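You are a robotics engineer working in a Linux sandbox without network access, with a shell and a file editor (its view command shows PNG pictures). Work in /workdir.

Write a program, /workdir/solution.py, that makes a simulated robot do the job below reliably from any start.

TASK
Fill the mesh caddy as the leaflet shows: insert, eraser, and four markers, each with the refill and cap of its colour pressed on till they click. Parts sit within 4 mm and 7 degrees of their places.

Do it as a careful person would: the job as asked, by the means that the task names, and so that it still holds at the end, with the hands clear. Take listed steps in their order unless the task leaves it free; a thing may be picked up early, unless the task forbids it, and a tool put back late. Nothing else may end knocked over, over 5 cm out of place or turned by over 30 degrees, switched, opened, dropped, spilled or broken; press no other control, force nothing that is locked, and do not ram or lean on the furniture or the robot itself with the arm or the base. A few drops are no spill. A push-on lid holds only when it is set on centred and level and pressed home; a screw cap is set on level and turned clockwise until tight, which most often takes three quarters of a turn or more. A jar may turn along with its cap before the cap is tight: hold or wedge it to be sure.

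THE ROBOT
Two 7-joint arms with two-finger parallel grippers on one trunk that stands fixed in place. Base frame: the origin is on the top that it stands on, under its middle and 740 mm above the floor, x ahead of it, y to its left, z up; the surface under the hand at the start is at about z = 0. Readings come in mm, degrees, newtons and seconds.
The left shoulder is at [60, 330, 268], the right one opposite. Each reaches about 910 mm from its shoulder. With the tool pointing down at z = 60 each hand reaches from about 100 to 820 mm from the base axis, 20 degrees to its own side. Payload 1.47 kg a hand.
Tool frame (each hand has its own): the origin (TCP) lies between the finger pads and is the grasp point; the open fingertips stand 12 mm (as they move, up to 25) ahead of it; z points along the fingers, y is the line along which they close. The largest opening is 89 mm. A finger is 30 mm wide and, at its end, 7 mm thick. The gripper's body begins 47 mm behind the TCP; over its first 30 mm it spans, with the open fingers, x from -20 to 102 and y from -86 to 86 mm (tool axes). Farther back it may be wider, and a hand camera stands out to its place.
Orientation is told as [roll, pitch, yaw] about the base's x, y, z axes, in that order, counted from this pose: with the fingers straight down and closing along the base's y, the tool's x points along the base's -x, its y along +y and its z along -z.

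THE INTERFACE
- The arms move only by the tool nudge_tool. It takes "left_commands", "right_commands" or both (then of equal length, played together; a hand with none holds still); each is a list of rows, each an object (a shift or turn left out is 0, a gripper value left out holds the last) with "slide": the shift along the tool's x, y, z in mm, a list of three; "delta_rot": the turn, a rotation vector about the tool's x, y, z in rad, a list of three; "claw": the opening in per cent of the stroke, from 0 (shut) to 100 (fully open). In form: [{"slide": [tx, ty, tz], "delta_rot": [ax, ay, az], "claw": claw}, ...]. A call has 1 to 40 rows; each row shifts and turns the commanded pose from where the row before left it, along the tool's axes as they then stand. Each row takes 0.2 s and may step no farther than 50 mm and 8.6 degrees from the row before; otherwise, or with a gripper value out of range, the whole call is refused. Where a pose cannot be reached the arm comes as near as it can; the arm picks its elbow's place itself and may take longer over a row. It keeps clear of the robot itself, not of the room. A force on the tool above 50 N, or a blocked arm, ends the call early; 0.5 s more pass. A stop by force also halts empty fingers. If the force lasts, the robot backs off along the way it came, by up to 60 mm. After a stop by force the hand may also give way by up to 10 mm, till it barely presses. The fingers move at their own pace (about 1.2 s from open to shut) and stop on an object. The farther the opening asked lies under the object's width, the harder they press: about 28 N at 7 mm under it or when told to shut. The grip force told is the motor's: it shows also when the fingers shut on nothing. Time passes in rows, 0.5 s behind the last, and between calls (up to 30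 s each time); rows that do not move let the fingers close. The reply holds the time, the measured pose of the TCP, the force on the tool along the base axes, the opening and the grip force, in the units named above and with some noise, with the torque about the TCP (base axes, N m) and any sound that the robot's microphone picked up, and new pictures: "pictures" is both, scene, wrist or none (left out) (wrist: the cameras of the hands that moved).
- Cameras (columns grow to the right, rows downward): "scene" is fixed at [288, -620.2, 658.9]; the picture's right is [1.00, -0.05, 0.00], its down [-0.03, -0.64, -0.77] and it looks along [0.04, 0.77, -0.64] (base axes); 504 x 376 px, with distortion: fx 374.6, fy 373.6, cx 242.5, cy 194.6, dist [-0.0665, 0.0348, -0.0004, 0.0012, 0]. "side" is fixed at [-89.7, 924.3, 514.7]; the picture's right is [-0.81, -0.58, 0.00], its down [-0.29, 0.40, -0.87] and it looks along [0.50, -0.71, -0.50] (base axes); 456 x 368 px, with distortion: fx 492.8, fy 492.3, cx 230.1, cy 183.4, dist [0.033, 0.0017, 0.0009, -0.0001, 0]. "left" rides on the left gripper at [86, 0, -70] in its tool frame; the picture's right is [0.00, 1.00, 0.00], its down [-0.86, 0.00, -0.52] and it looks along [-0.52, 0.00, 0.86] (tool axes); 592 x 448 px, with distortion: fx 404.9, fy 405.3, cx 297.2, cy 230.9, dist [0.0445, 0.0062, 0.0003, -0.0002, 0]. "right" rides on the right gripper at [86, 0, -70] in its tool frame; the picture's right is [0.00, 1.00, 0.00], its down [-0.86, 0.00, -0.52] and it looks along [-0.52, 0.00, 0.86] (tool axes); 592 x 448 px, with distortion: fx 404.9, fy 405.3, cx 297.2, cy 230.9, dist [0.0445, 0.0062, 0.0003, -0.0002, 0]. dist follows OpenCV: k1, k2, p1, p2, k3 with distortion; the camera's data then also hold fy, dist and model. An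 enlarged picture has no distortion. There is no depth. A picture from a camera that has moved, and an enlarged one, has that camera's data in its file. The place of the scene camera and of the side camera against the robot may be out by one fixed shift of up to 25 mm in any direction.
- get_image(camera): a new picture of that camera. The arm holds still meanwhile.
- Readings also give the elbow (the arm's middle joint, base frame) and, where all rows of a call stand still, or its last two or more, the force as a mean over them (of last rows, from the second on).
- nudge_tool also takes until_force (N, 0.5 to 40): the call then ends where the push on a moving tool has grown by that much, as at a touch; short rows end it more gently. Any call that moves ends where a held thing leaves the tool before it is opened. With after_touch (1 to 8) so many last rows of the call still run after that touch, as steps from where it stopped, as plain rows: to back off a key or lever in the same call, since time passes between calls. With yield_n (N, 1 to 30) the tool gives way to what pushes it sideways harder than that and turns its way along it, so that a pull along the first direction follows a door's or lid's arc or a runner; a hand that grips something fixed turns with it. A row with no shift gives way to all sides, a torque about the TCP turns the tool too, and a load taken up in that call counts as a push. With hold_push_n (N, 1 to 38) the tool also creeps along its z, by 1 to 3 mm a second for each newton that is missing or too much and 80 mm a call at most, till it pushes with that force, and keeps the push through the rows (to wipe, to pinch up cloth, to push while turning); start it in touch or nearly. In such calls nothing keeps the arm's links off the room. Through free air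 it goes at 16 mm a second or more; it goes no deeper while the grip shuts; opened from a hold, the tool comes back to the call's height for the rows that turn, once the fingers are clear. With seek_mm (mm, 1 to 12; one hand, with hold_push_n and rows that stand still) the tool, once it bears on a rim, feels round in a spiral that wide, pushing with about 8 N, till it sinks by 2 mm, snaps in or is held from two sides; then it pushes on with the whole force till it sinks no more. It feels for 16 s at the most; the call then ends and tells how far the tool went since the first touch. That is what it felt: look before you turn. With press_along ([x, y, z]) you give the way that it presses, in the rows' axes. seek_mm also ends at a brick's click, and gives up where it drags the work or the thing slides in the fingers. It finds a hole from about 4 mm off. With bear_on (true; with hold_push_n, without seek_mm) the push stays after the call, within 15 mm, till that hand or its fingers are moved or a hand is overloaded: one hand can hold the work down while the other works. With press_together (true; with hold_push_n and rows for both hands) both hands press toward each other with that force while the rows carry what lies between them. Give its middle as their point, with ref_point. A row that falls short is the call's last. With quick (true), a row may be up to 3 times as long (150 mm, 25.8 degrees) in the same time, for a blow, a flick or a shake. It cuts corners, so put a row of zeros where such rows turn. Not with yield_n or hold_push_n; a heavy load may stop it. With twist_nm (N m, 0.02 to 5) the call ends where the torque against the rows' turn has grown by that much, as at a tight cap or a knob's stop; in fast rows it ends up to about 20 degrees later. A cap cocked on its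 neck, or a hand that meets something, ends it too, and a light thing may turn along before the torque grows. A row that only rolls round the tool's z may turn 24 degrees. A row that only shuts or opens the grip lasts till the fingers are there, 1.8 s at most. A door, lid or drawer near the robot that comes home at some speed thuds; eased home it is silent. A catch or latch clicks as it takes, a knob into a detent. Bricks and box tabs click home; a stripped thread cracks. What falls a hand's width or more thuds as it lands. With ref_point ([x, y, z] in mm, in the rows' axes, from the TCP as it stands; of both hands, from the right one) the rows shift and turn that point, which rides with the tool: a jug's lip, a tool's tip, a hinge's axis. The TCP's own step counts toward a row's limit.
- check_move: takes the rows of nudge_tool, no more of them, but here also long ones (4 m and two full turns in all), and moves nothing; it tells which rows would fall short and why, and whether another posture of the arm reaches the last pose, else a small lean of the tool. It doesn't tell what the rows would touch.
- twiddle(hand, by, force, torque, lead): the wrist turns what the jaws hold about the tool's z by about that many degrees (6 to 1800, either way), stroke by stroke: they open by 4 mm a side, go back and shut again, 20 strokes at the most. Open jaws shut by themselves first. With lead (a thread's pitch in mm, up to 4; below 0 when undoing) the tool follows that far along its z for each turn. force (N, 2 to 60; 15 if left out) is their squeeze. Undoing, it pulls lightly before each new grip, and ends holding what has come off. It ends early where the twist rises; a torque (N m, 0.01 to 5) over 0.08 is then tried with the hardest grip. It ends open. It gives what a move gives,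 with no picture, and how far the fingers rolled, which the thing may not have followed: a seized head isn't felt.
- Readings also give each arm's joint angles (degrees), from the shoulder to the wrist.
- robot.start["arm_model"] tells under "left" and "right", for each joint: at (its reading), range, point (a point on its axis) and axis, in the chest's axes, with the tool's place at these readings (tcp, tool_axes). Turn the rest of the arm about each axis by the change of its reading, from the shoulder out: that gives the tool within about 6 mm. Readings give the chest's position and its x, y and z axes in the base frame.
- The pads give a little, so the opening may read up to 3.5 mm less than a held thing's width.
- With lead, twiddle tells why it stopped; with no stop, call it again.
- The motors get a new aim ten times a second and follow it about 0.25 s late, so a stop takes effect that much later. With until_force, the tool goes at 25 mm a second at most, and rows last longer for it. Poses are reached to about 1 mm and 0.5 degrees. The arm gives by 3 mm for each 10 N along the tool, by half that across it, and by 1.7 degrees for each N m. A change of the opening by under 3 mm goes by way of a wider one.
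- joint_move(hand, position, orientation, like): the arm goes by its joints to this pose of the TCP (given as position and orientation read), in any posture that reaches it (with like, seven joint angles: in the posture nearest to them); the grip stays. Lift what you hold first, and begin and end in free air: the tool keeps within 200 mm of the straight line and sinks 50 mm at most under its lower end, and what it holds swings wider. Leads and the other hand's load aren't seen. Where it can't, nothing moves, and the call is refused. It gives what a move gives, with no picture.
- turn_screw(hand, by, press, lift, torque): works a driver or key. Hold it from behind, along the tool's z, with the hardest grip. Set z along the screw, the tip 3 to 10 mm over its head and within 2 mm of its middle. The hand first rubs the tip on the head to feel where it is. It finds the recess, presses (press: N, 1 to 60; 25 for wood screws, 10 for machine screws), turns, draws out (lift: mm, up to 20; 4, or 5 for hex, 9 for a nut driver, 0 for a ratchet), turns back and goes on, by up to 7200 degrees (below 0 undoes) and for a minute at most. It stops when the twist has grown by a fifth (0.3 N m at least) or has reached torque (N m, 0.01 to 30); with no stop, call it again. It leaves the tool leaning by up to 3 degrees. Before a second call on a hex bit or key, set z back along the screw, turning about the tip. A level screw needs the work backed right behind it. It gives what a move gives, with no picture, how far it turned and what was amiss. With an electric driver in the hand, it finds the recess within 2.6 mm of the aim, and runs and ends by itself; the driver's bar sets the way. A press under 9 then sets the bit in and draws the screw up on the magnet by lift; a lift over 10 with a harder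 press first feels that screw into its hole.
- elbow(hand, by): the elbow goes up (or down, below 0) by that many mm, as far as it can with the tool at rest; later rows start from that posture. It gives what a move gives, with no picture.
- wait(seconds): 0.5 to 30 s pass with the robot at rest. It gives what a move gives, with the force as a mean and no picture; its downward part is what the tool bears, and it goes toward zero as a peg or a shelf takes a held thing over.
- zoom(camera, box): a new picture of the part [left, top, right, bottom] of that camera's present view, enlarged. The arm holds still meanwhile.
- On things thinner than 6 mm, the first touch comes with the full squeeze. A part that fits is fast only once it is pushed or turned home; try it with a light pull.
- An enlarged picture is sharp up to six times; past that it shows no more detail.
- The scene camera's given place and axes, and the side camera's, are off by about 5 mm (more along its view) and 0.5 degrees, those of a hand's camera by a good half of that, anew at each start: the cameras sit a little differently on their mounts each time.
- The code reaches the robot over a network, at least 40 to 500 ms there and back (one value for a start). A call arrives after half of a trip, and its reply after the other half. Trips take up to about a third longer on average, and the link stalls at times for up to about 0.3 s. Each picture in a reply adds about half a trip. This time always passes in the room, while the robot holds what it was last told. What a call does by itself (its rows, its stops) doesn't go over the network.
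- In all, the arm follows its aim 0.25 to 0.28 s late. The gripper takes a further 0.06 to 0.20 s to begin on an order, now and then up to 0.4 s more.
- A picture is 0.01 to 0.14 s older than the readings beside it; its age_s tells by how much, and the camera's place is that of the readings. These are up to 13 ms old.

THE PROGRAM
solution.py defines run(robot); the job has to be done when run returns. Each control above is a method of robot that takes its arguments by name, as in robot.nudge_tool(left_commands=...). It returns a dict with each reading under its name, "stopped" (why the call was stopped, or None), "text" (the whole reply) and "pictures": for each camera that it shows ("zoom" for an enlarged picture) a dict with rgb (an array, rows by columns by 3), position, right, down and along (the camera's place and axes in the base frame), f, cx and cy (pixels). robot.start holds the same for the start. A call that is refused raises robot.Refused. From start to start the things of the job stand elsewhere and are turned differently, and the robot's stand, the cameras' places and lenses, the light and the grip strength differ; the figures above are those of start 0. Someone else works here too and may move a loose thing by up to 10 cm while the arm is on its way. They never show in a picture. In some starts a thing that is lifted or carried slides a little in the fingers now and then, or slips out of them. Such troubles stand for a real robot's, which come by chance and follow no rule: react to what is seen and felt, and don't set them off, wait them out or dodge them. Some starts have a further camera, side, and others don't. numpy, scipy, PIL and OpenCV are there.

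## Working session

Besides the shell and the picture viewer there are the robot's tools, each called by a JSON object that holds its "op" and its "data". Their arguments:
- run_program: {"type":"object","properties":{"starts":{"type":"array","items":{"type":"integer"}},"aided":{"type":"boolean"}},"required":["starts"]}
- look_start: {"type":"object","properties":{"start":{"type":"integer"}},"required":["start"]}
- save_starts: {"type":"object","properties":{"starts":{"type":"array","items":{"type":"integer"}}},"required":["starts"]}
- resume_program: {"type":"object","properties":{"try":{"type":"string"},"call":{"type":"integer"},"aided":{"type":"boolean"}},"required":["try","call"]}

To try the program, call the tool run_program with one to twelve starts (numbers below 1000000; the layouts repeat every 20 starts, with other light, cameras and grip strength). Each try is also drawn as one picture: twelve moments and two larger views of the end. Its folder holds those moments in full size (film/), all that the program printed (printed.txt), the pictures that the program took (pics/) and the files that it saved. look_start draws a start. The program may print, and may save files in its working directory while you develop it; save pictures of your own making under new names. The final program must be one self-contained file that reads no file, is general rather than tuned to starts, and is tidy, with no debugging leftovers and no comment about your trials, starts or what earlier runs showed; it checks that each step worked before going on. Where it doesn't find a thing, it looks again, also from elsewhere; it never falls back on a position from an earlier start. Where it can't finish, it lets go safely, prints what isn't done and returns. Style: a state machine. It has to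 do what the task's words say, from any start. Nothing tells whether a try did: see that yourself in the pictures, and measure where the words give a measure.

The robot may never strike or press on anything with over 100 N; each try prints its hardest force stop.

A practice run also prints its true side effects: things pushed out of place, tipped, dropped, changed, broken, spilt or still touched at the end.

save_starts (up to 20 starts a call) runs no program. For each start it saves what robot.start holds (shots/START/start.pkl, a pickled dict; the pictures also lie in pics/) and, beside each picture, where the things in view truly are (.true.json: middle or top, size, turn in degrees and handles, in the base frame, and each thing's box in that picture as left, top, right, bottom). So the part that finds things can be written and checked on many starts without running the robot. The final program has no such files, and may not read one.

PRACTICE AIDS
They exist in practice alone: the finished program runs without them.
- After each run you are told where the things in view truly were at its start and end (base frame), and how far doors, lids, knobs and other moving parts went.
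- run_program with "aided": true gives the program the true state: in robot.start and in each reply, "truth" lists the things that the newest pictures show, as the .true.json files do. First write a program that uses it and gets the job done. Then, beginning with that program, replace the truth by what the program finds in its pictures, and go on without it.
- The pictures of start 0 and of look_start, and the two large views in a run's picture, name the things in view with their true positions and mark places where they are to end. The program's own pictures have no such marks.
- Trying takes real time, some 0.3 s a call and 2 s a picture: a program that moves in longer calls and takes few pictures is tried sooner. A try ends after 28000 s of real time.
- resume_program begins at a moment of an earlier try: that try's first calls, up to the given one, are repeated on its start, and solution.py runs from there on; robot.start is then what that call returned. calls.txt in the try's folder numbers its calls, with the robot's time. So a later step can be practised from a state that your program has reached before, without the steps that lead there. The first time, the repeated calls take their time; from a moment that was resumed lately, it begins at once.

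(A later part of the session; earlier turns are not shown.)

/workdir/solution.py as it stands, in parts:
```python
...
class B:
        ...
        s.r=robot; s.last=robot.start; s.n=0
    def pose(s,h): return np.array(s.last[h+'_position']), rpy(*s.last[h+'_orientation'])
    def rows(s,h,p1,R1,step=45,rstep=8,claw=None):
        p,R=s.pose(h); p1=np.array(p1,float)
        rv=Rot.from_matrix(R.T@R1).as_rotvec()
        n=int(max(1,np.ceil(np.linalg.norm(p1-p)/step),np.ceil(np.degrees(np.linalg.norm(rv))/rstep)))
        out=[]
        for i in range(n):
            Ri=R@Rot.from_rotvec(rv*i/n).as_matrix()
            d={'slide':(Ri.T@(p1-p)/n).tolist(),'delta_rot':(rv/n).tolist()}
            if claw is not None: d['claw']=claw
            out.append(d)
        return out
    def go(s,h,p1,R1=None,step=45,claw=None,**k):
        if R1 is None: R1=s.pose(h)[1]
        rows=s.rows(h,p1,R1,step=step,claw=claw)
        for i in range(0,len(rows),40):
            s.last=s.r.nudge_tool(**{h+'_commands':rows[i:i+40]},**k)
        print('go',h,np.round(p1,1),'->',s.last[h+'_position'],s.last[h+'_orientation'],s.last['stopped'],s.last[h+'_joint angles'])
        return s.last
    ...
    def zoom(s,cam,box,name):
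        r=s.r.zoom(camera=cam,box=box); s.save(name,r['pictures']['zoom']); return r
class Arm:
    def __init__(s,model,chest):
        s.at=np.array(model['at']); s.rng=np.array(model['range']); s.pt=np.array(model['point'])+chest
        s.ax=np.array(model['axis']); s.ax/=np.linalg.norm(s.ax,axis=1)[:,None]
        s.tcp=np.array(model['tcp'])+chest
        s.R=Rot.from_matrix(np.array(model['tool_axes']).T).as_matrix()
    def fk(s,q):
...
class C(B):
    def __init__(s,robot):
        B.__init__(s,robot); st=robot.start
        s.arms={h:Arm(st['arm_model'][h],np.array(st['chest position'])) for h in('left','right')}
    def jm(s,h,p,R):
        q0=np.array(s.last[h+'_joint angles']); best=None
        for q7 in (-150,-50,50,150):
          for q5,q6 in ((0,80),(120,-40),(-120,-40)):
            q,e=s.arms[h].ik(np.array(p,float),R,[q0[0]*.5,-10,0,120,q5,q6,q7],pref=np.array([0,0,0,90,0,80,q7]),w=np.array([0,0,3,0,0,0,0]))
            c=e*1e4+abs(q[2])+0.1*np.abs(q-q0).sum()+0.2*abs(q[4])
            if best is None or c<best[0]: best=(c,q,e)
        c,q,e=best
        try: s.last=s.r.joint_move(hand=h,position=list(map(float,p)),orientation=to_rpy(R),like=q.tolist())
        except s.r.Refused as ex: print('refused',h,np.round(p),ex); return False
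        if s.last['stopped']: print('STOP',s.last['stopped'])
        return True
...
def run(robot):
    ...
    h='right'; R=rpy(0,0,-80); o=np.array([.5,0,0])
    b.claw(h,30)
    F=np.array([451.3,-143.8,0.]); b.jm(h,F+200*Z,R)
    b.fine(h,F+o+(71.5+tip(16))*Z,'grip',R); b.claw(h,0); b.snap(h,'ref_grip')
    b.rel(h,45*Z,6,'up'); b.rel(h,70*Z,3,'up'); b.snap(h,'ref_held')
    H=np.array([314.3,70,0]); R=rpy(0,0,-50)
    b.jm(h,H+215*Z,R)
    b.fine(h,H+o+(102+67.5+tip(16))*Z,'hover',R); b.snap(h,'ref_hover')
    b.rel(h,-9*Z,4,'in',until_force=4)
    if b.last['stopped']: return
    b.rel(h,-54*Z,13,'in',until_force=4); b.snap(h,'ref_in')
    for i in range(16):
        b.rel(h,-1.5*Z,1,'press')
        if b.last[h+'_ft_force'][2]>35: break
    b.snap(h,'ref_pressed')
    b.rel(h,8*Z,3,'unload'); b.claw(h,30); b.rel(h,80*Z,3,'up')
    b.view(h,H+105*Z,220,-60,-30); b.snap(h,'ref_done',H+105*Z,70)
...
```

```bash
cd /workdir
mkdir -p src; cat > src/p1_geometry.py <<'E'
"""Fill the mesh caddy as its leaflet shows: insert, barrels, refills, caps, eraser.

The parts are found with the hand cameras by fitting their known shapes to the
pictures. Every grasp and placing is picked from many candidates with a
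collision model of the desk. A state machine works through the leaflet's steps
and checks each of them. Lengths are in mm, angles in degrees, and a pose is a
4 x 4 matrix in the base frame.
"""
from collections import Counter, namedtuple

import cv2
import numpy as np
from scipy import ndimage
from scipy.spatial.transform import Rotation

# ------------------------------------------------------------------ geometry

X, Y, Z = np.eye(3)
inverse = np.linalg.inv


def unit(vectors):
    return vectors / np.maximum(np.linalg.norm(vectors, axis=-1, keepdims=True), 1e-9)


def frame(position=(0, 0, 0), rotation=np.eye(3)):
    pose = np.eye(4)
    pose[:3, :3], pose[:3, 3] = rotation, position
    return pose


def turn(axis, degrees):
    return frame(rotation=cv2.Rodrigues(np.radians(degrees) * np.asarray(axis, float))[0])


def twist(step):
    """The pose made of a shift (first three) and a rotation vector (last three)."""
    return frame(step[:3]) @ turn(step[3:], 1)


def untwist(pose):
    return np.r_[pose[:3, 3], Rotation.from_matrix(pose[:3, :3]).as_rotvec(degrees=True)]


def from_axes(position, *axes):
    return frame(position, Rotation.from_matrix(np.transpose(axes)).as_matrix())


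def along(position, axis, side):
    """A pose with its z on `axis` and its x as near to `side` as can be."""
    y = unit(np.cross(axis, side))
    return from_axes(position, np.cross(y, axis), y, axis)


def apply(pose, points):
    """Carry points (n, 3) by a pose, or by each of a stack of poses."""
    return points @ np.swapaxes(pose[..., :3, :3], -1, -2) + pose[..., None, :3, 3]


def heading(degrees):
    return np.array([np.cos(np.radians(degrees)), np.sin(np.radians(degrees)), 0])


def angle_between(a, b):
    return np.degrees(np.arccos(np.clip(unit(a) @ unit(b), -1, 1)))


# -------------------------------------------------------------------- shapes

class Piece:
    """A convex prism with rounded corners; `profile` lists (height, inset) from below."""

    def __init__(self, length, width, radius, profile, tinted=True, at=(0, 0)):
        self.tinted, self.radius = tinted, radius
        self.low, self.high = profile[0][0], profile[-1][0]
        self.centre = np.array([*at, (self.low + self.high) / 2])
        self.core = np.array([length / 2 - radius, width / 2 - radius])
        angles = np.radians(np.arange(3.75, 360, 7.5))
        rim = np.c_[np.cos(angles), np.sin(angles)]
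        self.vertices = np.vstack([
            np.c_[at + np.sign(rim) * self.core + rim * (radius - inset), np.full(len(rim), z)]
            for z, inset in profile])

    def distance(self, points):
        offset = np.abs(points - self.centre)
        x, y = offset[..., 0] - self.core[0], offset[..., 1] - self.core[1]
        flat = (np.hypot(np.maximum(x, 0), np.maximum(y, 0))
                + np.minimum(np.maximum(x, y), 0) - self.radius)
        z = offset[..., 2] - (self.high - self.low) / 2
        return (np.hypot(np.maximum(flat, 0), np.maximum(z, 0))
                + np.minimum(np.maximum(flat, z), 0))


def drum(radius, profile, tinted=True, at=(0, 0)):
    return Piece(2 * radius, 2 * radius, radius, profile, tinted, at)


def block(length, width, low, high, radius=0.1, tinted=True, at=(0, 0)):
    return Piece(length, width, radius, [(low, 0), (high, 0)], tinted, at)


# The leaflet's colours from left to right, seen from the tray, and the holes for them.
COLOURS = ('black', 'red', 'blue', 'green')
HOLES = (-54, -18, 18, 54)
CADDY_FLOOR, CADDY_RIM, TRAY_RIM = 4, 44, 14
COMPARTMENT_Y, TRAY_Y = 33.3, -29.5
INSERT_HEIGHT, ERASER_HEIGHT, CAP_HEIGHT = 52, 32, 45
BARREL_SHOULDER, BARREL_LENGTH, REFILL_COLLAR = 85, 95, 66
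RACK_FLOOR, RACK_HEIGHT, RACK_PITCH = 4, 36, 42

# Each shape stands on z = 0. Its tinted pieces have the colour by which it is seen.
SHAPES = {
    'caddy': [block(160, 122.5, 0, CADDY_FLOOR),
              block(158, 54.5, CADDY_FLOOR, CADDY_RIM, 7, at=(0, COMPARTMENT_Y)),
              block(122, 62, CADDY_FLOOR, TRAY_RIM, 6, at=(0, TRAY_Y))],
    'insert': [block(150, 46, 0, INSERT_HEIGHT - 0.01, tinted=False)]
    + [drum(11.6, [(INSERT_HEIGHT, 0)], at=(x, 0)) for x in HOLES],
    'eraser': [block(108, 48, 0, 8, 2, tinted=False),
               Piece(110, 50, 3, [(8, 0), (30, 0), (ERASER_HEIGHT, 2)])],
    'barrel': [drum(10.5, [(0, 2), (2, 0), (13, 0)]),
               drum(10.5, [(13, 0), (73, 0)], tinted=False),
               drum(10.5, [(73, 0), (BARREL_SHOULDER, 0)]),
               drum(8.6, [(BARREL_SHOULDER, 0), (94, 0), (BARREL_LENGTH, 0.8)])],
    'refill': [drum(6.1, [(0, 1), (1, 0), (REFILL_COLLAR, 0)]),
               drum(8.1, [(REFILL_COLLAR, 0), (76, 0), (86, 4.3)], tinted=False),
               drum(2.5, [(86, 0), (91, 0), (94, 1.2)])],
    'cap': [drum(11.25, [(0, 0), (43, 0), (CAP_HEIGHT, 2)])],
    'rack': [block(170, 44, 0, RACK_HEIGHT, tinted=False)],
    'leaflet': [block(420, 324, -6, 0)],
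}
ROUND = ('barrel', 'refill', 'cap')


class Thing:
    """A shape with a colour and, once it has been seen, a pose."""

    def __init__(self, kind, colour=None, pose=None, pieces=None):
        self.kind, self.colour, self.pose = kind, colour, pose
        self.pieces = pieces or SHAPES[kind]
        self.name = f'{colour} {kind}' if kind in ROUND else kind
        self.vertices = np.vstack([piece.vertices for piece in self.pieces])
        low, high = self.vertices.min(0), self.vertices.max(0)
        self.middle, self.size = (low + high) / 2, high - low

    def at(self, pose):
        return Thing(self.kind, self.colour, pose, self.pieces)

    def point(self, *local):
        return apply(self.pose, np.array([local], float))[0]

    @property
    def centre(self):
        return self.point(*self.middle)

    @property
    def axis(self):
        return self.pose[:3, 2]

    def distance(self, points):
        local = (points - self.pose[:3, 3]) @ self.pose[:3, :3]
        return np.min([piece.distance(local) for piece in self.pieces], axis=0)

    def spheres(self):
        """Rows of (x, y, z, radius) that fill the shape, in its own frame."""
        radius = self.size.min() / 2 if self.kind in ROUND else 10
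        reach = np.maximum(self.size / 2 - radius, 0)
        ticks = [np.linspace(-r, r, int(np.ceil(r / radius)) + 1) for r in reach]
        grid = np.stack(np.meshgrid(*ticks), -1).reshape(-1, 3) + self.middle
        return np.c_[grid, np.full(len(grid), radius)]


def clearance(things, centres, radii, far=60):
    """The least gap between spheres (..., n, 3) and the things, up to `far`."""
    gaps = np.full(centres.shape[:-1], float(far))
    radii = np.broadcast_to(radii, gaps.shape)
    for thing in things:
        reach = np.linalg.norm(thing.size) / 2 + far + radii
        near = np.sum((centres - thing.centre) ** 2, -1) < reach ** 2
        if near.any():
            gaps[near] = np.minimum(gaps[near], thing.distance(centres[near]) - radii[near])
    return gaps.min(-1)


# ------------------------------------------------------------------- gripper

FULL_OPENING, PAD_HALF_WIDTH = 88.8, 15
TOOL_DOWN = np.diag([-1., 1, -1, 1])
CAMERA_ON_TOOL = from_axes([86.3, 0, -70], Y, [-0.856, 0, -0.517], [-0.517, 0, 0.856])


def fingertip(opening):
    """How far the fingertips stand ahead of the TCP: they swing on a linkage."""
    return np.sqrt(55 ** 2 - (opening / 2 - 8.5) ** 2) - 29.7


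def gripper_spheres(opening):
    """Rows of (x, y, z, radius) in the tool frame: both fingers, then body and camera."""
    tip, inner = fingertip(opening), opening / 2
    pivot = np.array([0, inner + 11.5, tip - 46, 8])
    knuckle = np.array([0, np.interp(opening, [21, 50, 89], [53, 64, 78]),
                        np.interp(opening, [21, 50, 89], [-45, -51, -65]), 9])
    finger = [(x, inner + 3.75, tip - 3.75 - back, 3.75)
              for x in np.linspace(-11.5, 11.5, 5) for back in (0, 7, 14, 22, 31)]
    finger += [(x, inner + 8, tip - back, 5.5) for x in (-3, 3) for back in (13.5, 22, 30, 38)]
    finger += [pivot + [x, 0, 0, 0] for x in (-7, 7)]
    finger += list(np.linspace(pivot, knuckle, 5)[1:]) + [(knuckle + [0, 50, -80, 9]) / 2]
    finger = np.array(finger)
    body = [(0, y, z, 30) for y in (-25, 0, 25) for z in (-73, -100, -128)]
    body += [(-35, 0, -110, 26), (62, 0, -120, 16), (96, 0, -86, 29)]
    return np.vstack([finger, finger * [1, -1, 1, 1], body])


class Trouble(Exception):
    """A step did not go as planned."""
E
cat > src/p3_motion.py <<'E'


# ---------------------------------------------------------------------- arms

MAST = [Thing('mast', pose=frame(), pieces=[drum(48, [(0, 0), (100, 0)])]),
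        Thing('mast', pose=frame([0, 0, 60]) @ turn(Y, -15), pieces=[drum(30, [(0, 0), (800, 0)])])]
LINK_RADII = np.array([62, 58, 58, 62, 62] + [50, 46, 44, 44, 44, 44] + [52, 42, 42, 42.])
UPPER_ARM, FOREARM, WRIST = slice(0, 5), slice(5, 11), slice(11, 15)


class Arm:
    """Kinematics of one arm, for many postures at once."""

    def __init__(self, model, chest):
        self.zero, self.limits = np.array(model['at']), np.array(model['range'])
        self.points = apply(chest, np.array(model['point']))
        self.axes = unit(np.array(model['axis']) @ chest[:3, :3].T)
        self.tool = chest @ from_axes(model['tcp'], *model['tool_axes'])
        self.shoulder = self.points[0]
        self.column = Thing('column', pose=frame(self.shoulder * [1, 1, 0]), pieces=[
            drum(66, [(0, 0), (15, 0)]), drum(48, [(15, 0), (self.shoulder[2], 0)])])

    def forward(self, postures):
        """The tool's poses, and a point on each joint's axis and its direction."""
        link = np.tile(np.eye(4), (len(postures), 1, 1))
        points, axes = [], []
        for point, axis, angle in zip(self.points, self.axes, np.radians(postures - self.zero).T):
            points.append(link[:, :3, :3] @ point + link[:, :3, 3])
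            axes.append(link[:, :3, :3] @ axis)
            joint = np.tile(np.eye(4), (len(postures), 1, 1))
            joint[:, :3, :3] = Rotation.from_rotvec(np.outer(angle, axis)).as_matrix()
            joint[:, :3, 3] = point - joint[:, :3, :3] @ point
            link = link @ joint
        return link @ self.tool, np.stack(points, 1), np.stack(axes, 1)

    def solve(self, poses, postures, rounds):
        """Postures that reach the poses with the third joint as given, and which of them do."""
        postures, free = postures.copy(), [0, 1, 3, 4, 5, 6]
        for _ in range(rounds):
            tools, points, axes = self.forward(postures)
            spin = poses[:, :3, :3] @ np.swapaxes(tools[:, :3, :3], 1, 2)
            error = np.c_[(poses - tools)[:, :3, 3] / 300, Rotation.from_matrix(spin).as_rotvec()]
            levers = np.cross(axes, tools[:, None, :3, 3] - points) / 300
            rates = np.concatenate([levers, axes], 2)[:, free]
            step = np.linalg.solve(rates @ np.swapaxes(rates, 1, 2) + 1e-3 * np.eye(6),
                                   rates @ error[..., None])[..., 0]
            step /= np.maximum(np.abs(step).max(1, keepdims=True) / 0.5, 1)
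            postures[:, free] += np.degrees(step)
        postures[:, ::2] = (postures[:, ::2] + 180) % 360 - 180
        return postures, np.linalg.norm(error, axis=1) < 3e-3

    def seeds(self, poses):
        """For each pose some elbow-up postures to start the search from."""
        styles = np.array([(0, -10, elbow, 120, *wrist, 0) for elbow in (0, -35, 35)
                           for wrist in ((0, 75), (140, -45))], float)
        poses = np.repeat(poses, len(styles), 0)
        postures = np.tile(styles, (len(poses) // len(styles), 1))
        wrist = poses[:, :3, 3] - 240 * poses[:, :3, 2] - self.shoulder
        bearing = np.degrees(np.arctan2(wrist[:, 1], wrist[:, 0]))
        postures[:, 0] = bearing * np.sign(self.axes[0, 2]) - postures[:, 2]
        tools, _, axes = self.forward(postures)
        sine = np.sum(np.cross(tools[:, :3, 1], poses[:, :3, 1]) * axes[:, 6], 1)
        postures[:, 6] = np.degrees(np.arctan2(sine, np.sum(tools[:, :3, 1] * poses[:, :3, 1], 1)))
        return postures, len(styles)

    def slack(self, postures):
        return np.minimum(postures - self.limits[:, 0], self.limits[:, 1] - postures).min(-1)

    def links(self, postures):
        """The tool's poses and the centres of the spheres that stand for the links."""
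        tools, points, axes = self.forward(postures)
        shoulder, upper, elbow, wrist, flange = (points[:, i] for i in (0, 2, 3, 4, 6))
        bend = wrist + axes[:, 4] * np.sum((elbow - wrist) * axes[:, 4], 1, keepdims=True)
        centres = [*np.linspace(shoulder, upper, 4), elbow, *np.linspace(bend, wrist, 7),
                   *np.linspace(flange - 105 * tools[:, :3, 2], flange - 15 * tools[:, :3, 2], 3)]
        return tools, np.stack(centres, 1)


def sphere_gap(centres, radii, others, other_radii):
    apart = np.linalg.norm(centres[..., :, None, :] - others[..., None, :, :], axis=-1)
    return (apart - radii[:, None] - other_radii).min((-1, -2))


Plan = namedtuple('Plan', 'cost index posture path')


class Rig:
    """The robot's latest readings, its two hands and what is known of the desk."""

    def __init__(self, robot):
        self.robot, self.readings, self.sounds = robot, robot.start, []
        self.things = []
        self.hands = [Hand(self, side) for side in ('left', 'right')]

    def call(self, control, **arguments):
        self.readings = getattr(self.robot, control)(**arguments)
        if self.readings.get('heard'):
            self.sounds.append(str(self.readings['heard']))
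        return self.readings

    def obstacles(self, ignore=()):
        return [thing for thing in self.things if thing.pose is not None and thing not in ignore
                and not any(thing is hand.load for hand in self.hands)]


class Hand:
    """One arm with its gripper and camera."""

    def __init__(self, rig, side):
        self.rig, self.side = rig, side
        start = rig.readings
        self.arm = Arm(start['arm_model'][side],
                       from_axes(start['chest position'], *start['chest axes']))
        self.trim = np.eye(4)       # from the read pose to the one that the camera reports
        self.mount = np.eye(4)      # from the reported pose of the camera to its true one
        self.calibrated = False
        self.aim = self.pose        # where the last order leads
        self.load, self.hold = None, None   # the thing in the fingers, its pose in the tool frame

    def read(self, name):
        return np.array(self.rig.readings[f'{self.side}_{name}'], float)

    @property
    def pose(self):
        rotation = Rotation.from_euler('xyz', self.read('orientation'), degrees=True)
        return frame(self.read('position'), rotation.as_matrix()) @ TOOL_DOWN @ self.trim

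    @property
    def opening(self):
        return float(self.read('width'))

    @property
    def posture(self):
        return self.read('joint angles')

    @property
    def other(self):
        return next(hand for hand in self.rig.hands if hand is not self)

    def spheres(self):
        """The gripper and its load as rows of (x, y, z, radius) in the tool frame."""
        spheres = gripper_spheres(self.opening)
        if self.load is None:
            return spheres
        load = self.load.spheres()
        return np.vstack([np.c_[apply(self.hold, load[:, :3]), load[:, 3]], spheres])

    # Planning

    def robot_gap(self, postures, spheres, with_other=True):
        """The least gap between the moving parts of this arm and the rest of the robot."""
        tools, links = self.arm.links(postures)
        hand, radii = apply(tools, spheres[:, :3]), spheres[:, 3]
        outer = np.concatenate([links[:, FOREARM.start:], hand], 1)
        outer_radii = np.r_[LINK_RADII[FOREARM.start:], radii]
        gaps = [clearance([self.arm.column, self.other.arm.column, *MAST], outer, outer_radii),
                sphere_gap(outer[:, 5:], outer_radii[5:], links[:, :3], LINK_RADII[:3] - 8),
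                sphere_gap(hand, radii, links[:, FOREARM], LINK_RADII[FOREARM])]
        if with_other:
            tool, other_links = self.other.arm.links(self.other.posture[None])
            other_hand = self.other.spheres()[::-1][:12]
            gaps.append(sphere_gap(
                np.concatenate([links, hand[:, ::4]], 1), np.r_[LINK_RADII, radii[::4]],
                np.concatenate([other_links, apply(tool, other_hand[:, :3])], 1),
                np.r_[LINK_RADII, other_hand[:, 3] + 30]) - 20)
        return np.min(gaps, 0)

    def plan(self, paths, costs, spheres, ignore=(), margin=1.0, most=40):
        """The cheapest of the paths (n, k, 4, 4) that the arm can follow without touching.

        Each path leads from a high pose down to the work.
        """
        paths, obstacles = np.asarray(paths), self.rig.obstacles(ignore)
        centres = apply(paths, spheres[:, :3])
        room = clearance(obstacles, centres, spheres[:, 3]).min(1)
        above_desk = (centres[..., 2] - spheres[:, 3]).min((1, 2)) > 0.5
        costs = costs + 60 / (np.maximum(room, 0) + 2)
        order = [i for i in np.argsort(costs) if room[i] >= margin and above_desk[i]]
        plans = []
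        while order and len(plans) < 8:
            batch, order = np.array(order[:most]), order[most:]
            plans += self.postures_for(paths[batch], costs[batch], batch, spheres, obstacles)
        return sorted(plans, key=lambda plan: plan.cost)

    def postures_for(self, paths, costs, labels, spheres, obstacles):
        postures, styles = self.arm.seeds(paths[:, -1])
        rows = np.repeat(np.arange(len(paths)), styles)
        worst = np.zeros(len(rows))
        for stage in np.unique(np.linspace(0, paths.shape[1] - 1, 3).astype(int))[::-1]:
            first = stage == paths.shape[1] - 1
            solved, good = self.arm.solve(paths[rows, stage], postures, 22 if first else 9)
            good &= (self.arm.slack(solved) > 5) & (first | (np.abs(solved - postures).max(1) < 50))
            rows, postures, worst = rows[good], solved[good], worst[good]
            if not len(rows):
                return []
            links = self.arm.links(postures)[1]
            room = np.minimum(clearance(obstacles, links, LINK_RADII),
                              (links[..., 2] - LINK_RADII).min(1))
            gap = self.robot_gap(postures, spheres, with_other=False)
            strain = (200 / np.maximum(room, 1) + 100 / (np.maximum(gap, 0) + 4)
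                      + 60 / self.arm.slack(postures) + 0.06 * np.abs(postures[:, 2])
                      + 0.02 * np.abs(postures[:, 4]) + 60 / (np.abs(postures[:, 5]) + 5))
            good = (room > 8) & (gap > 2)
            rows, postures, worst = rows[good], postures[good], np.maximum(worst, strain)[good]
            if not len(rows):
                return []
        total = costs[rows] + worst + 0.01 * np.abs(postures - self.posture).sum(1)
        best = [min(np.flatnonzero(rows == row), key=total.__getitem__) for row in np.unique(rows)]
        return [Plan(total[i], labels[rows[i]], postures[i], paths[rows[i]]) for i in best]

    def sweep_is_free(self, start, end):
        """Whether the joints can turn evenly from one posture to the other."""
        postures = np.linspace(start, end, int(np.abs(end - start).max() / 5) + 3)
        tools, links = self.arm.links(postures)
        spheres, obstacles = self.spheres(), self.rig.obstacles()
        track = tools[:, :3, 3]
        chord = unit(track[-1] - track[0])
        swing = np.linalg.norm(track - track[0] - np.outer((track - track[0]) @ chord, chord), axis=1)
        if swing.max() > 170 or track[:, 2].min() < min(track[0, 2], track[-1, 2]) - 35:
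            return False
        room = np.minimum(clearance(obstacles, links, LINK_RADII),
                          clearance(obstacles, apply(tools, spheres[:, :3]), spheres[:, 3]))
        gap = self.robot_gap(postures, spheres)
        return (room.min() >= min(25, room[0] - 2, room[-1] - 2)
                and gap.min() >= min(12, gap[0] - 2, gap[-1] - 2))

    def route(self, goal):
        """Postures that lead to the goal by free sweeps, or None."""
        start = self.posture
        if self.sweep_is_free(start, goal):
            return [goal]
        random = np.random.default_rng(0)
        for spread in np.linspace(5, 40, 120):
            stops = np.linspace(start, goal, random.integers(3, 5))
            stops[1:-1] += random.normal(0, spread, 7) * [1, 1, 0.3, 1, 0.5, 1, 0.5]
            if self.arm.slack(stops[1:-1]).min() > 5 and all(map(self.sweep_is_free, stops, stops[1:])):
                return list(stops[1:])
        return None

    # Moving

    def travel(self, plans):
        """Go to the high end of the first of the plans that the robot accepts; return that plan."""
        for plan in plans[:8]:
            route = self.route(plan.posture)
            if route is None:
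                continue
            try:
                for posture in route:
                    last = posture is route[-1]
                    self.swing(plan.path[0] if last else self.arm.forward(posture[None])[0][0], posture)
            except self.rig.robot.Refused:
                continue
            if len(plan.path) == 1 or self.can_slide(plan.path[-1]):
                return plan
        raise Trouble(f'the {self.side} arm finds no way to the work')

    def swing(self, pose, posture):
        orientation = Rotation.from_matrix((pose @ TOOL_DOWN)[:3, :3]).as_euler('xyz', degrees=True)
        reply = self.rig.call('joint_move', hand=self.side, position=pose[:3, 3].tolist(),
                              orientation=orientation.tolist(), like=posture.tolist())
        self.aim = self.pose if reply['stopped'] else pose
        if reply['stopped']:
            raise Trouble(f'the {self.side} arm was stopped on its way')

    def rows(self, target, step):
        """Rows that lead in a straight line from the last order to the target."""
        way = untwist(inverse(self.aim) @ target)
        count = int(np.ceil(max(np.linalg.norm(way[:3]) / step, np.linalg.norm(way[3:]) / 6, 1)))
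        return [{'slide': (way[:3] @ turn(way[3:], i / count)[:3, :3] / count).tolist(),
                 'delta_rot': np.radians(way[3:] / count).tolist()} for i in range(count)]

    def nudge(self, rows, **options):
        return self.rig.call('nudge_tool', **{f'{self.side}_commands': rows}, **options)

    def can_slide(self, target):
        reply = self.rig.robot.check_move(**{f'{self.side}_commands': self.rows(target, 20)[:40]})
        return 'would fall short' not in reply['text']

    def slide(self, target, step=25, guard=None):
        """Move straight to the target; False if a touch of `guard` newtons ended the move."""
        rows, options = self.rows(target, step), {'until_force': guard} if guard else {}
        for first in range(0, len(rows), 40):
            reply = self.nudge(rows[first:first + 40], **options)
            if 'out of reach' in reply['text'] or (reply['stopped'] and not guard):
                self.aim = self.pose
                raise Trouble(f'the {self.side} hand was held up')
            if reply['stopped']:
                way = unit(target[:3, 3] - self.aim[:3, 3])
                self.aim = frame(way * (way @ (self.pose - target)[:3, 3])) @ target
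                return False
        self.aim = target
        return True

    def shift(self, offset, step=25, guard=None):
        return self.slide(frame(offset) @ self.aim, step, guard)

    def settle(self, point=(0, 0, 0), tolerance=0.5):
        """Take out the arm's error at a point of the tool frame.

        The arm ignores tiny orders, so each correction goes by way of a short rise.
        """
        for _ in range(6):
            error = (self.aim - self.pose)[:3] @ np.r_[point, 1]
            if np.linalg.norm(error * [1, 1, 0.6]) < tolerance:
                return
            self.nudge([{'slide': (step @ self.aim[:3, :3]).tolist()}
                        for step in (0.7 * error + 2 * Z, -2 * Z)])

    def open_to(self, opening):
        self.nudge([{'claw': float(np.clip(100 * opening / FULL_OPENING, 0, 100))}])

    def rise(self, height):
        """Go straight up until nothing of the hand and its load is under that height."""
        spheres = self.spheres()
        lift = height - (apply(self.aim, spheres[:, :3])[:, 2] - spheres[:, 3]).min()
        if lift > 2:
            self.shift(lift * Z)
E
cat > build.sh <<'E'
#!/bin/sh
cd /workdir; cat src/p1_geometry.py src/p2_vision.py src/p3_motion.py ${1:-src/p4_job.py} > solution.py; python3 -m py_compile solution.py
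E
chmod +x build.sh; : > src/p2_vision.py
cat > src/x_collect.py <<'E'

import pickle,time
def camera_poses(position,target,rolls):
    return [along(position,unit(np.array(target,float)-position),heading(r))@inverse(CAMERA_ON_TOOL) for r in rolls]
def run(robot):
    rig=Rig(robot); rig.things=[Thing('slab',pose=frame([700,0,0]),pieces=[block(300,1400,0,270)]),Thing('low',pose=frame([400,0,0]),pieces=[block(600,1400,0,140)])]
    out=[]
    for h in rig.hands: h.rise(290)
    def go(h,poses,costs):
        t=time.process_time()
        pl=h.plan(np.array(poses)[:,None],np.array(costs,float),h.spheres())
        t1=time.process_time()
        try: p=h.travel(pl)
        except Trouble as e: print('TROUBLE',e,len(pl)); return False
        print(h.side,p.index,round(p.cost,1),p.posture.round(),np.abs(h.posture-p.posture).max().round(),'cpu',round(t1-t,2),round(time.process_time()-t1,2),rig.readings['clock'])
        return True
    def park(h):
        s=np.sign(h.arm.shoulder[1]); ys=range(0,360,30)
        go(h,[frame([300,480*s,340])@turn(Z,y)@TOOL_DOWN for y in ys],[0 for y in ys])
    rolls=np.arange(0,360,15); rc=[8*abs(np.cos(np.radians(r))) for r in rolls]
    for h in rig.hands:
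        park(h.other); s=np.sign(h.arm.shoulder[1])
        for cam,tg in (((330,440,440),(330,440,0)),((360,170,440),(380,170,0)),((270,100,430),(200,100,0)),((350,60,440),(520,60,0))):
            cam=np.array(cam)*[1,s,1.]; tg=np.array(tg)*[1,s,1.]
            if go(h,camera_poses(cam,tg,rolls),rc):
                p=robot.zoom(camera=h.side,box=[0,0,592,448])['pictures']['zoom']; out.append((h.side,h.opening,p))
    pickle.dump(out,open('survey.pkl','wb'))
E
./build.sh src/x_collect.py
```

```text
(no output)
```

{"op": "run_program", "data": {"starts": [0]}}

```text
start 0: the program ran to its end; ended at 28 s after 19 calls; force stops 0; side effects: none; picture: runs/011_start0/film.png
truly, at the start (base frame, mm): mesh caddy middle [378.0, 79.0, 22.0], turned 40.0 degrees; pen insert middle [274.0, -200.0, 26.0], turned 177.0 degrees; board eraser middle [378.0, 556.0, 16.0], turned 22.0 degrees; black marker barrel middle [359.0, 315.0, 10.0], turned 102.0 degrees; red marker barrel middle [304.0, 459.0, 10.0], turned 106.0 degrees; blue marker barrel middle [294.0, 234.0, 10.0], turned 67.0 degrees; green marker barrel middle [266.0, 378.0, 10.0], turned 87.0 degrees; black refill middle [451.0, -144.0, 51.0], turned -85.0 degrees; black pen cap middle [222.0, 140.0, 23.0], turned 90.0 degrees; red refill middle [444.0, -60.0, 51.0], turned -85.0 degrees; red pen cap middle [237.0, 68.0, 23.0], turned -52.0 degrees; blue refill middle [455.0, -186.0, 51.0], turned -85.0 degrees; blue pen cap middle [388.0, -273.0, 23.0], turned -37.0 degrees; green refill middle [448.0, -102.0, 51.0], turned -85.0 degrees; green pen cap middle [126.0, 34.0, 23.0], turned -62.0 degrees; leaflet middle [614.0, 150.0, 133.0], turned -87.0 degrees
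truly, at the end (base frame, mm): mesh caddy middle [378.0, 79.0, 22.0], turned 40.0 degrees; pen insert middle [274.0, -200.0, 26.0], turned 177.0 degrees; board eraser middle [378.0, 556.0, 16.0], turned 22.0 degrees; black marker barrel middle [359.0, 315.0, 10.0], turned 102.0 degrees; red marker barrel middle [304.0, 459.0, 10.0], turned 106.0 degrees; blue marker barrel middle [294.0, 234.0, 10.0], turned 67.0 degrees; green marker barrel middle [266.0, 378.0, 10.0], turned 87.0 degrees; black refill middle [451.0, -144.0, 51.0], turned -85.0 degrees; black pen cap middle [222.0, 140.0, 23.0], turned 90.0 degrees; red refill middle [444.0, -60.0, 51.0], turned -85.0 degrees; red pen cap middle [237.0, 68.0, 23.0], turned -52.0 degrees; blue refill middle [455.0, -186.0, 51.0], turned -85.0 degrees; blue pen cap middle [388.0, -273.0, 23.0], turned -37.0 degrees; green refill middle [448.0, -102.0, 51.0], turned -85.0 degrees; green pen cap middle [126.0, 34.0, 23.0], turned -62.0 degrees; refill rack middle [449.0, -123.0, 18.0], turned -85.0 degrees
right 9 9.2 [ -32.  -38.    0.  132.   -0.   86. -122.] 2.0 cpu 0.02 0.01 3.4
left 18 13.2 [-43. -69.   0. 156.  22.  71. -46.] 0.0 cpu 0.02 0.01 6.9
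left 18 12.1 [ 46. -56.   0. 152. -27.  62.  55.] 2.0 cpu 0.03 0.01 10.3
left 18 9.5 [ 73. -48.   0. 142. -21.  80.  76.] 4.0 cpu 0.02 0.0 12.2
left 18 10.9 [ 63. -36.   0. 147. -58.  56.  92.] 3.0 cpu 0.02 0.0 14.4
left 10 9.8 [-32. -38.   0. 132.  -0.  86.  88.] 0.0 cpu 0.02 0.0 17.6
right 18 11.2 [-43. -69.   0. 156.  22.  71. -46.] 0.0 cpu 0.02 0.01 20.1
right 18 12.0 [ 46. -56.   0. 152. -27.  62.  55.] 2.0 cpu 0.03 0.01 23.5
right 18 9.5 [ 73. -48.   0. 142. -21.  80.  76.] 4.0 cpu 0.02 0.0 25.4
right 18 10.9 [ 63. -36.   0. 147. -58.  56.  92.] 3.0 cpu 0.02 0.0 27.6
```

```bash
cd /workdir && ls && cat build.sh && wc -l src/*
```

```text
__pycache__
build.sh
cal1.py
cal_right0.npy
explore_base.py
kin0.py
lib0.py
m1.py
m2.py
mont.py
pics
probe_base.py
rect.py
runs
shots
solution.py
src
start0
summ.py
v
#!/bin/sh
cd /workdir; cat src/p1_geometry.py src/p2_vision.py src/p3_motion.py ${1:-src/p4_job.py} > solution.py; python3 -m py_compile solution.py
  214 src/p1_geometry.py
    0 src/p2_vision.py
  318 src/p3_motion.py
   27 src/x_collect.py
  559 total
```

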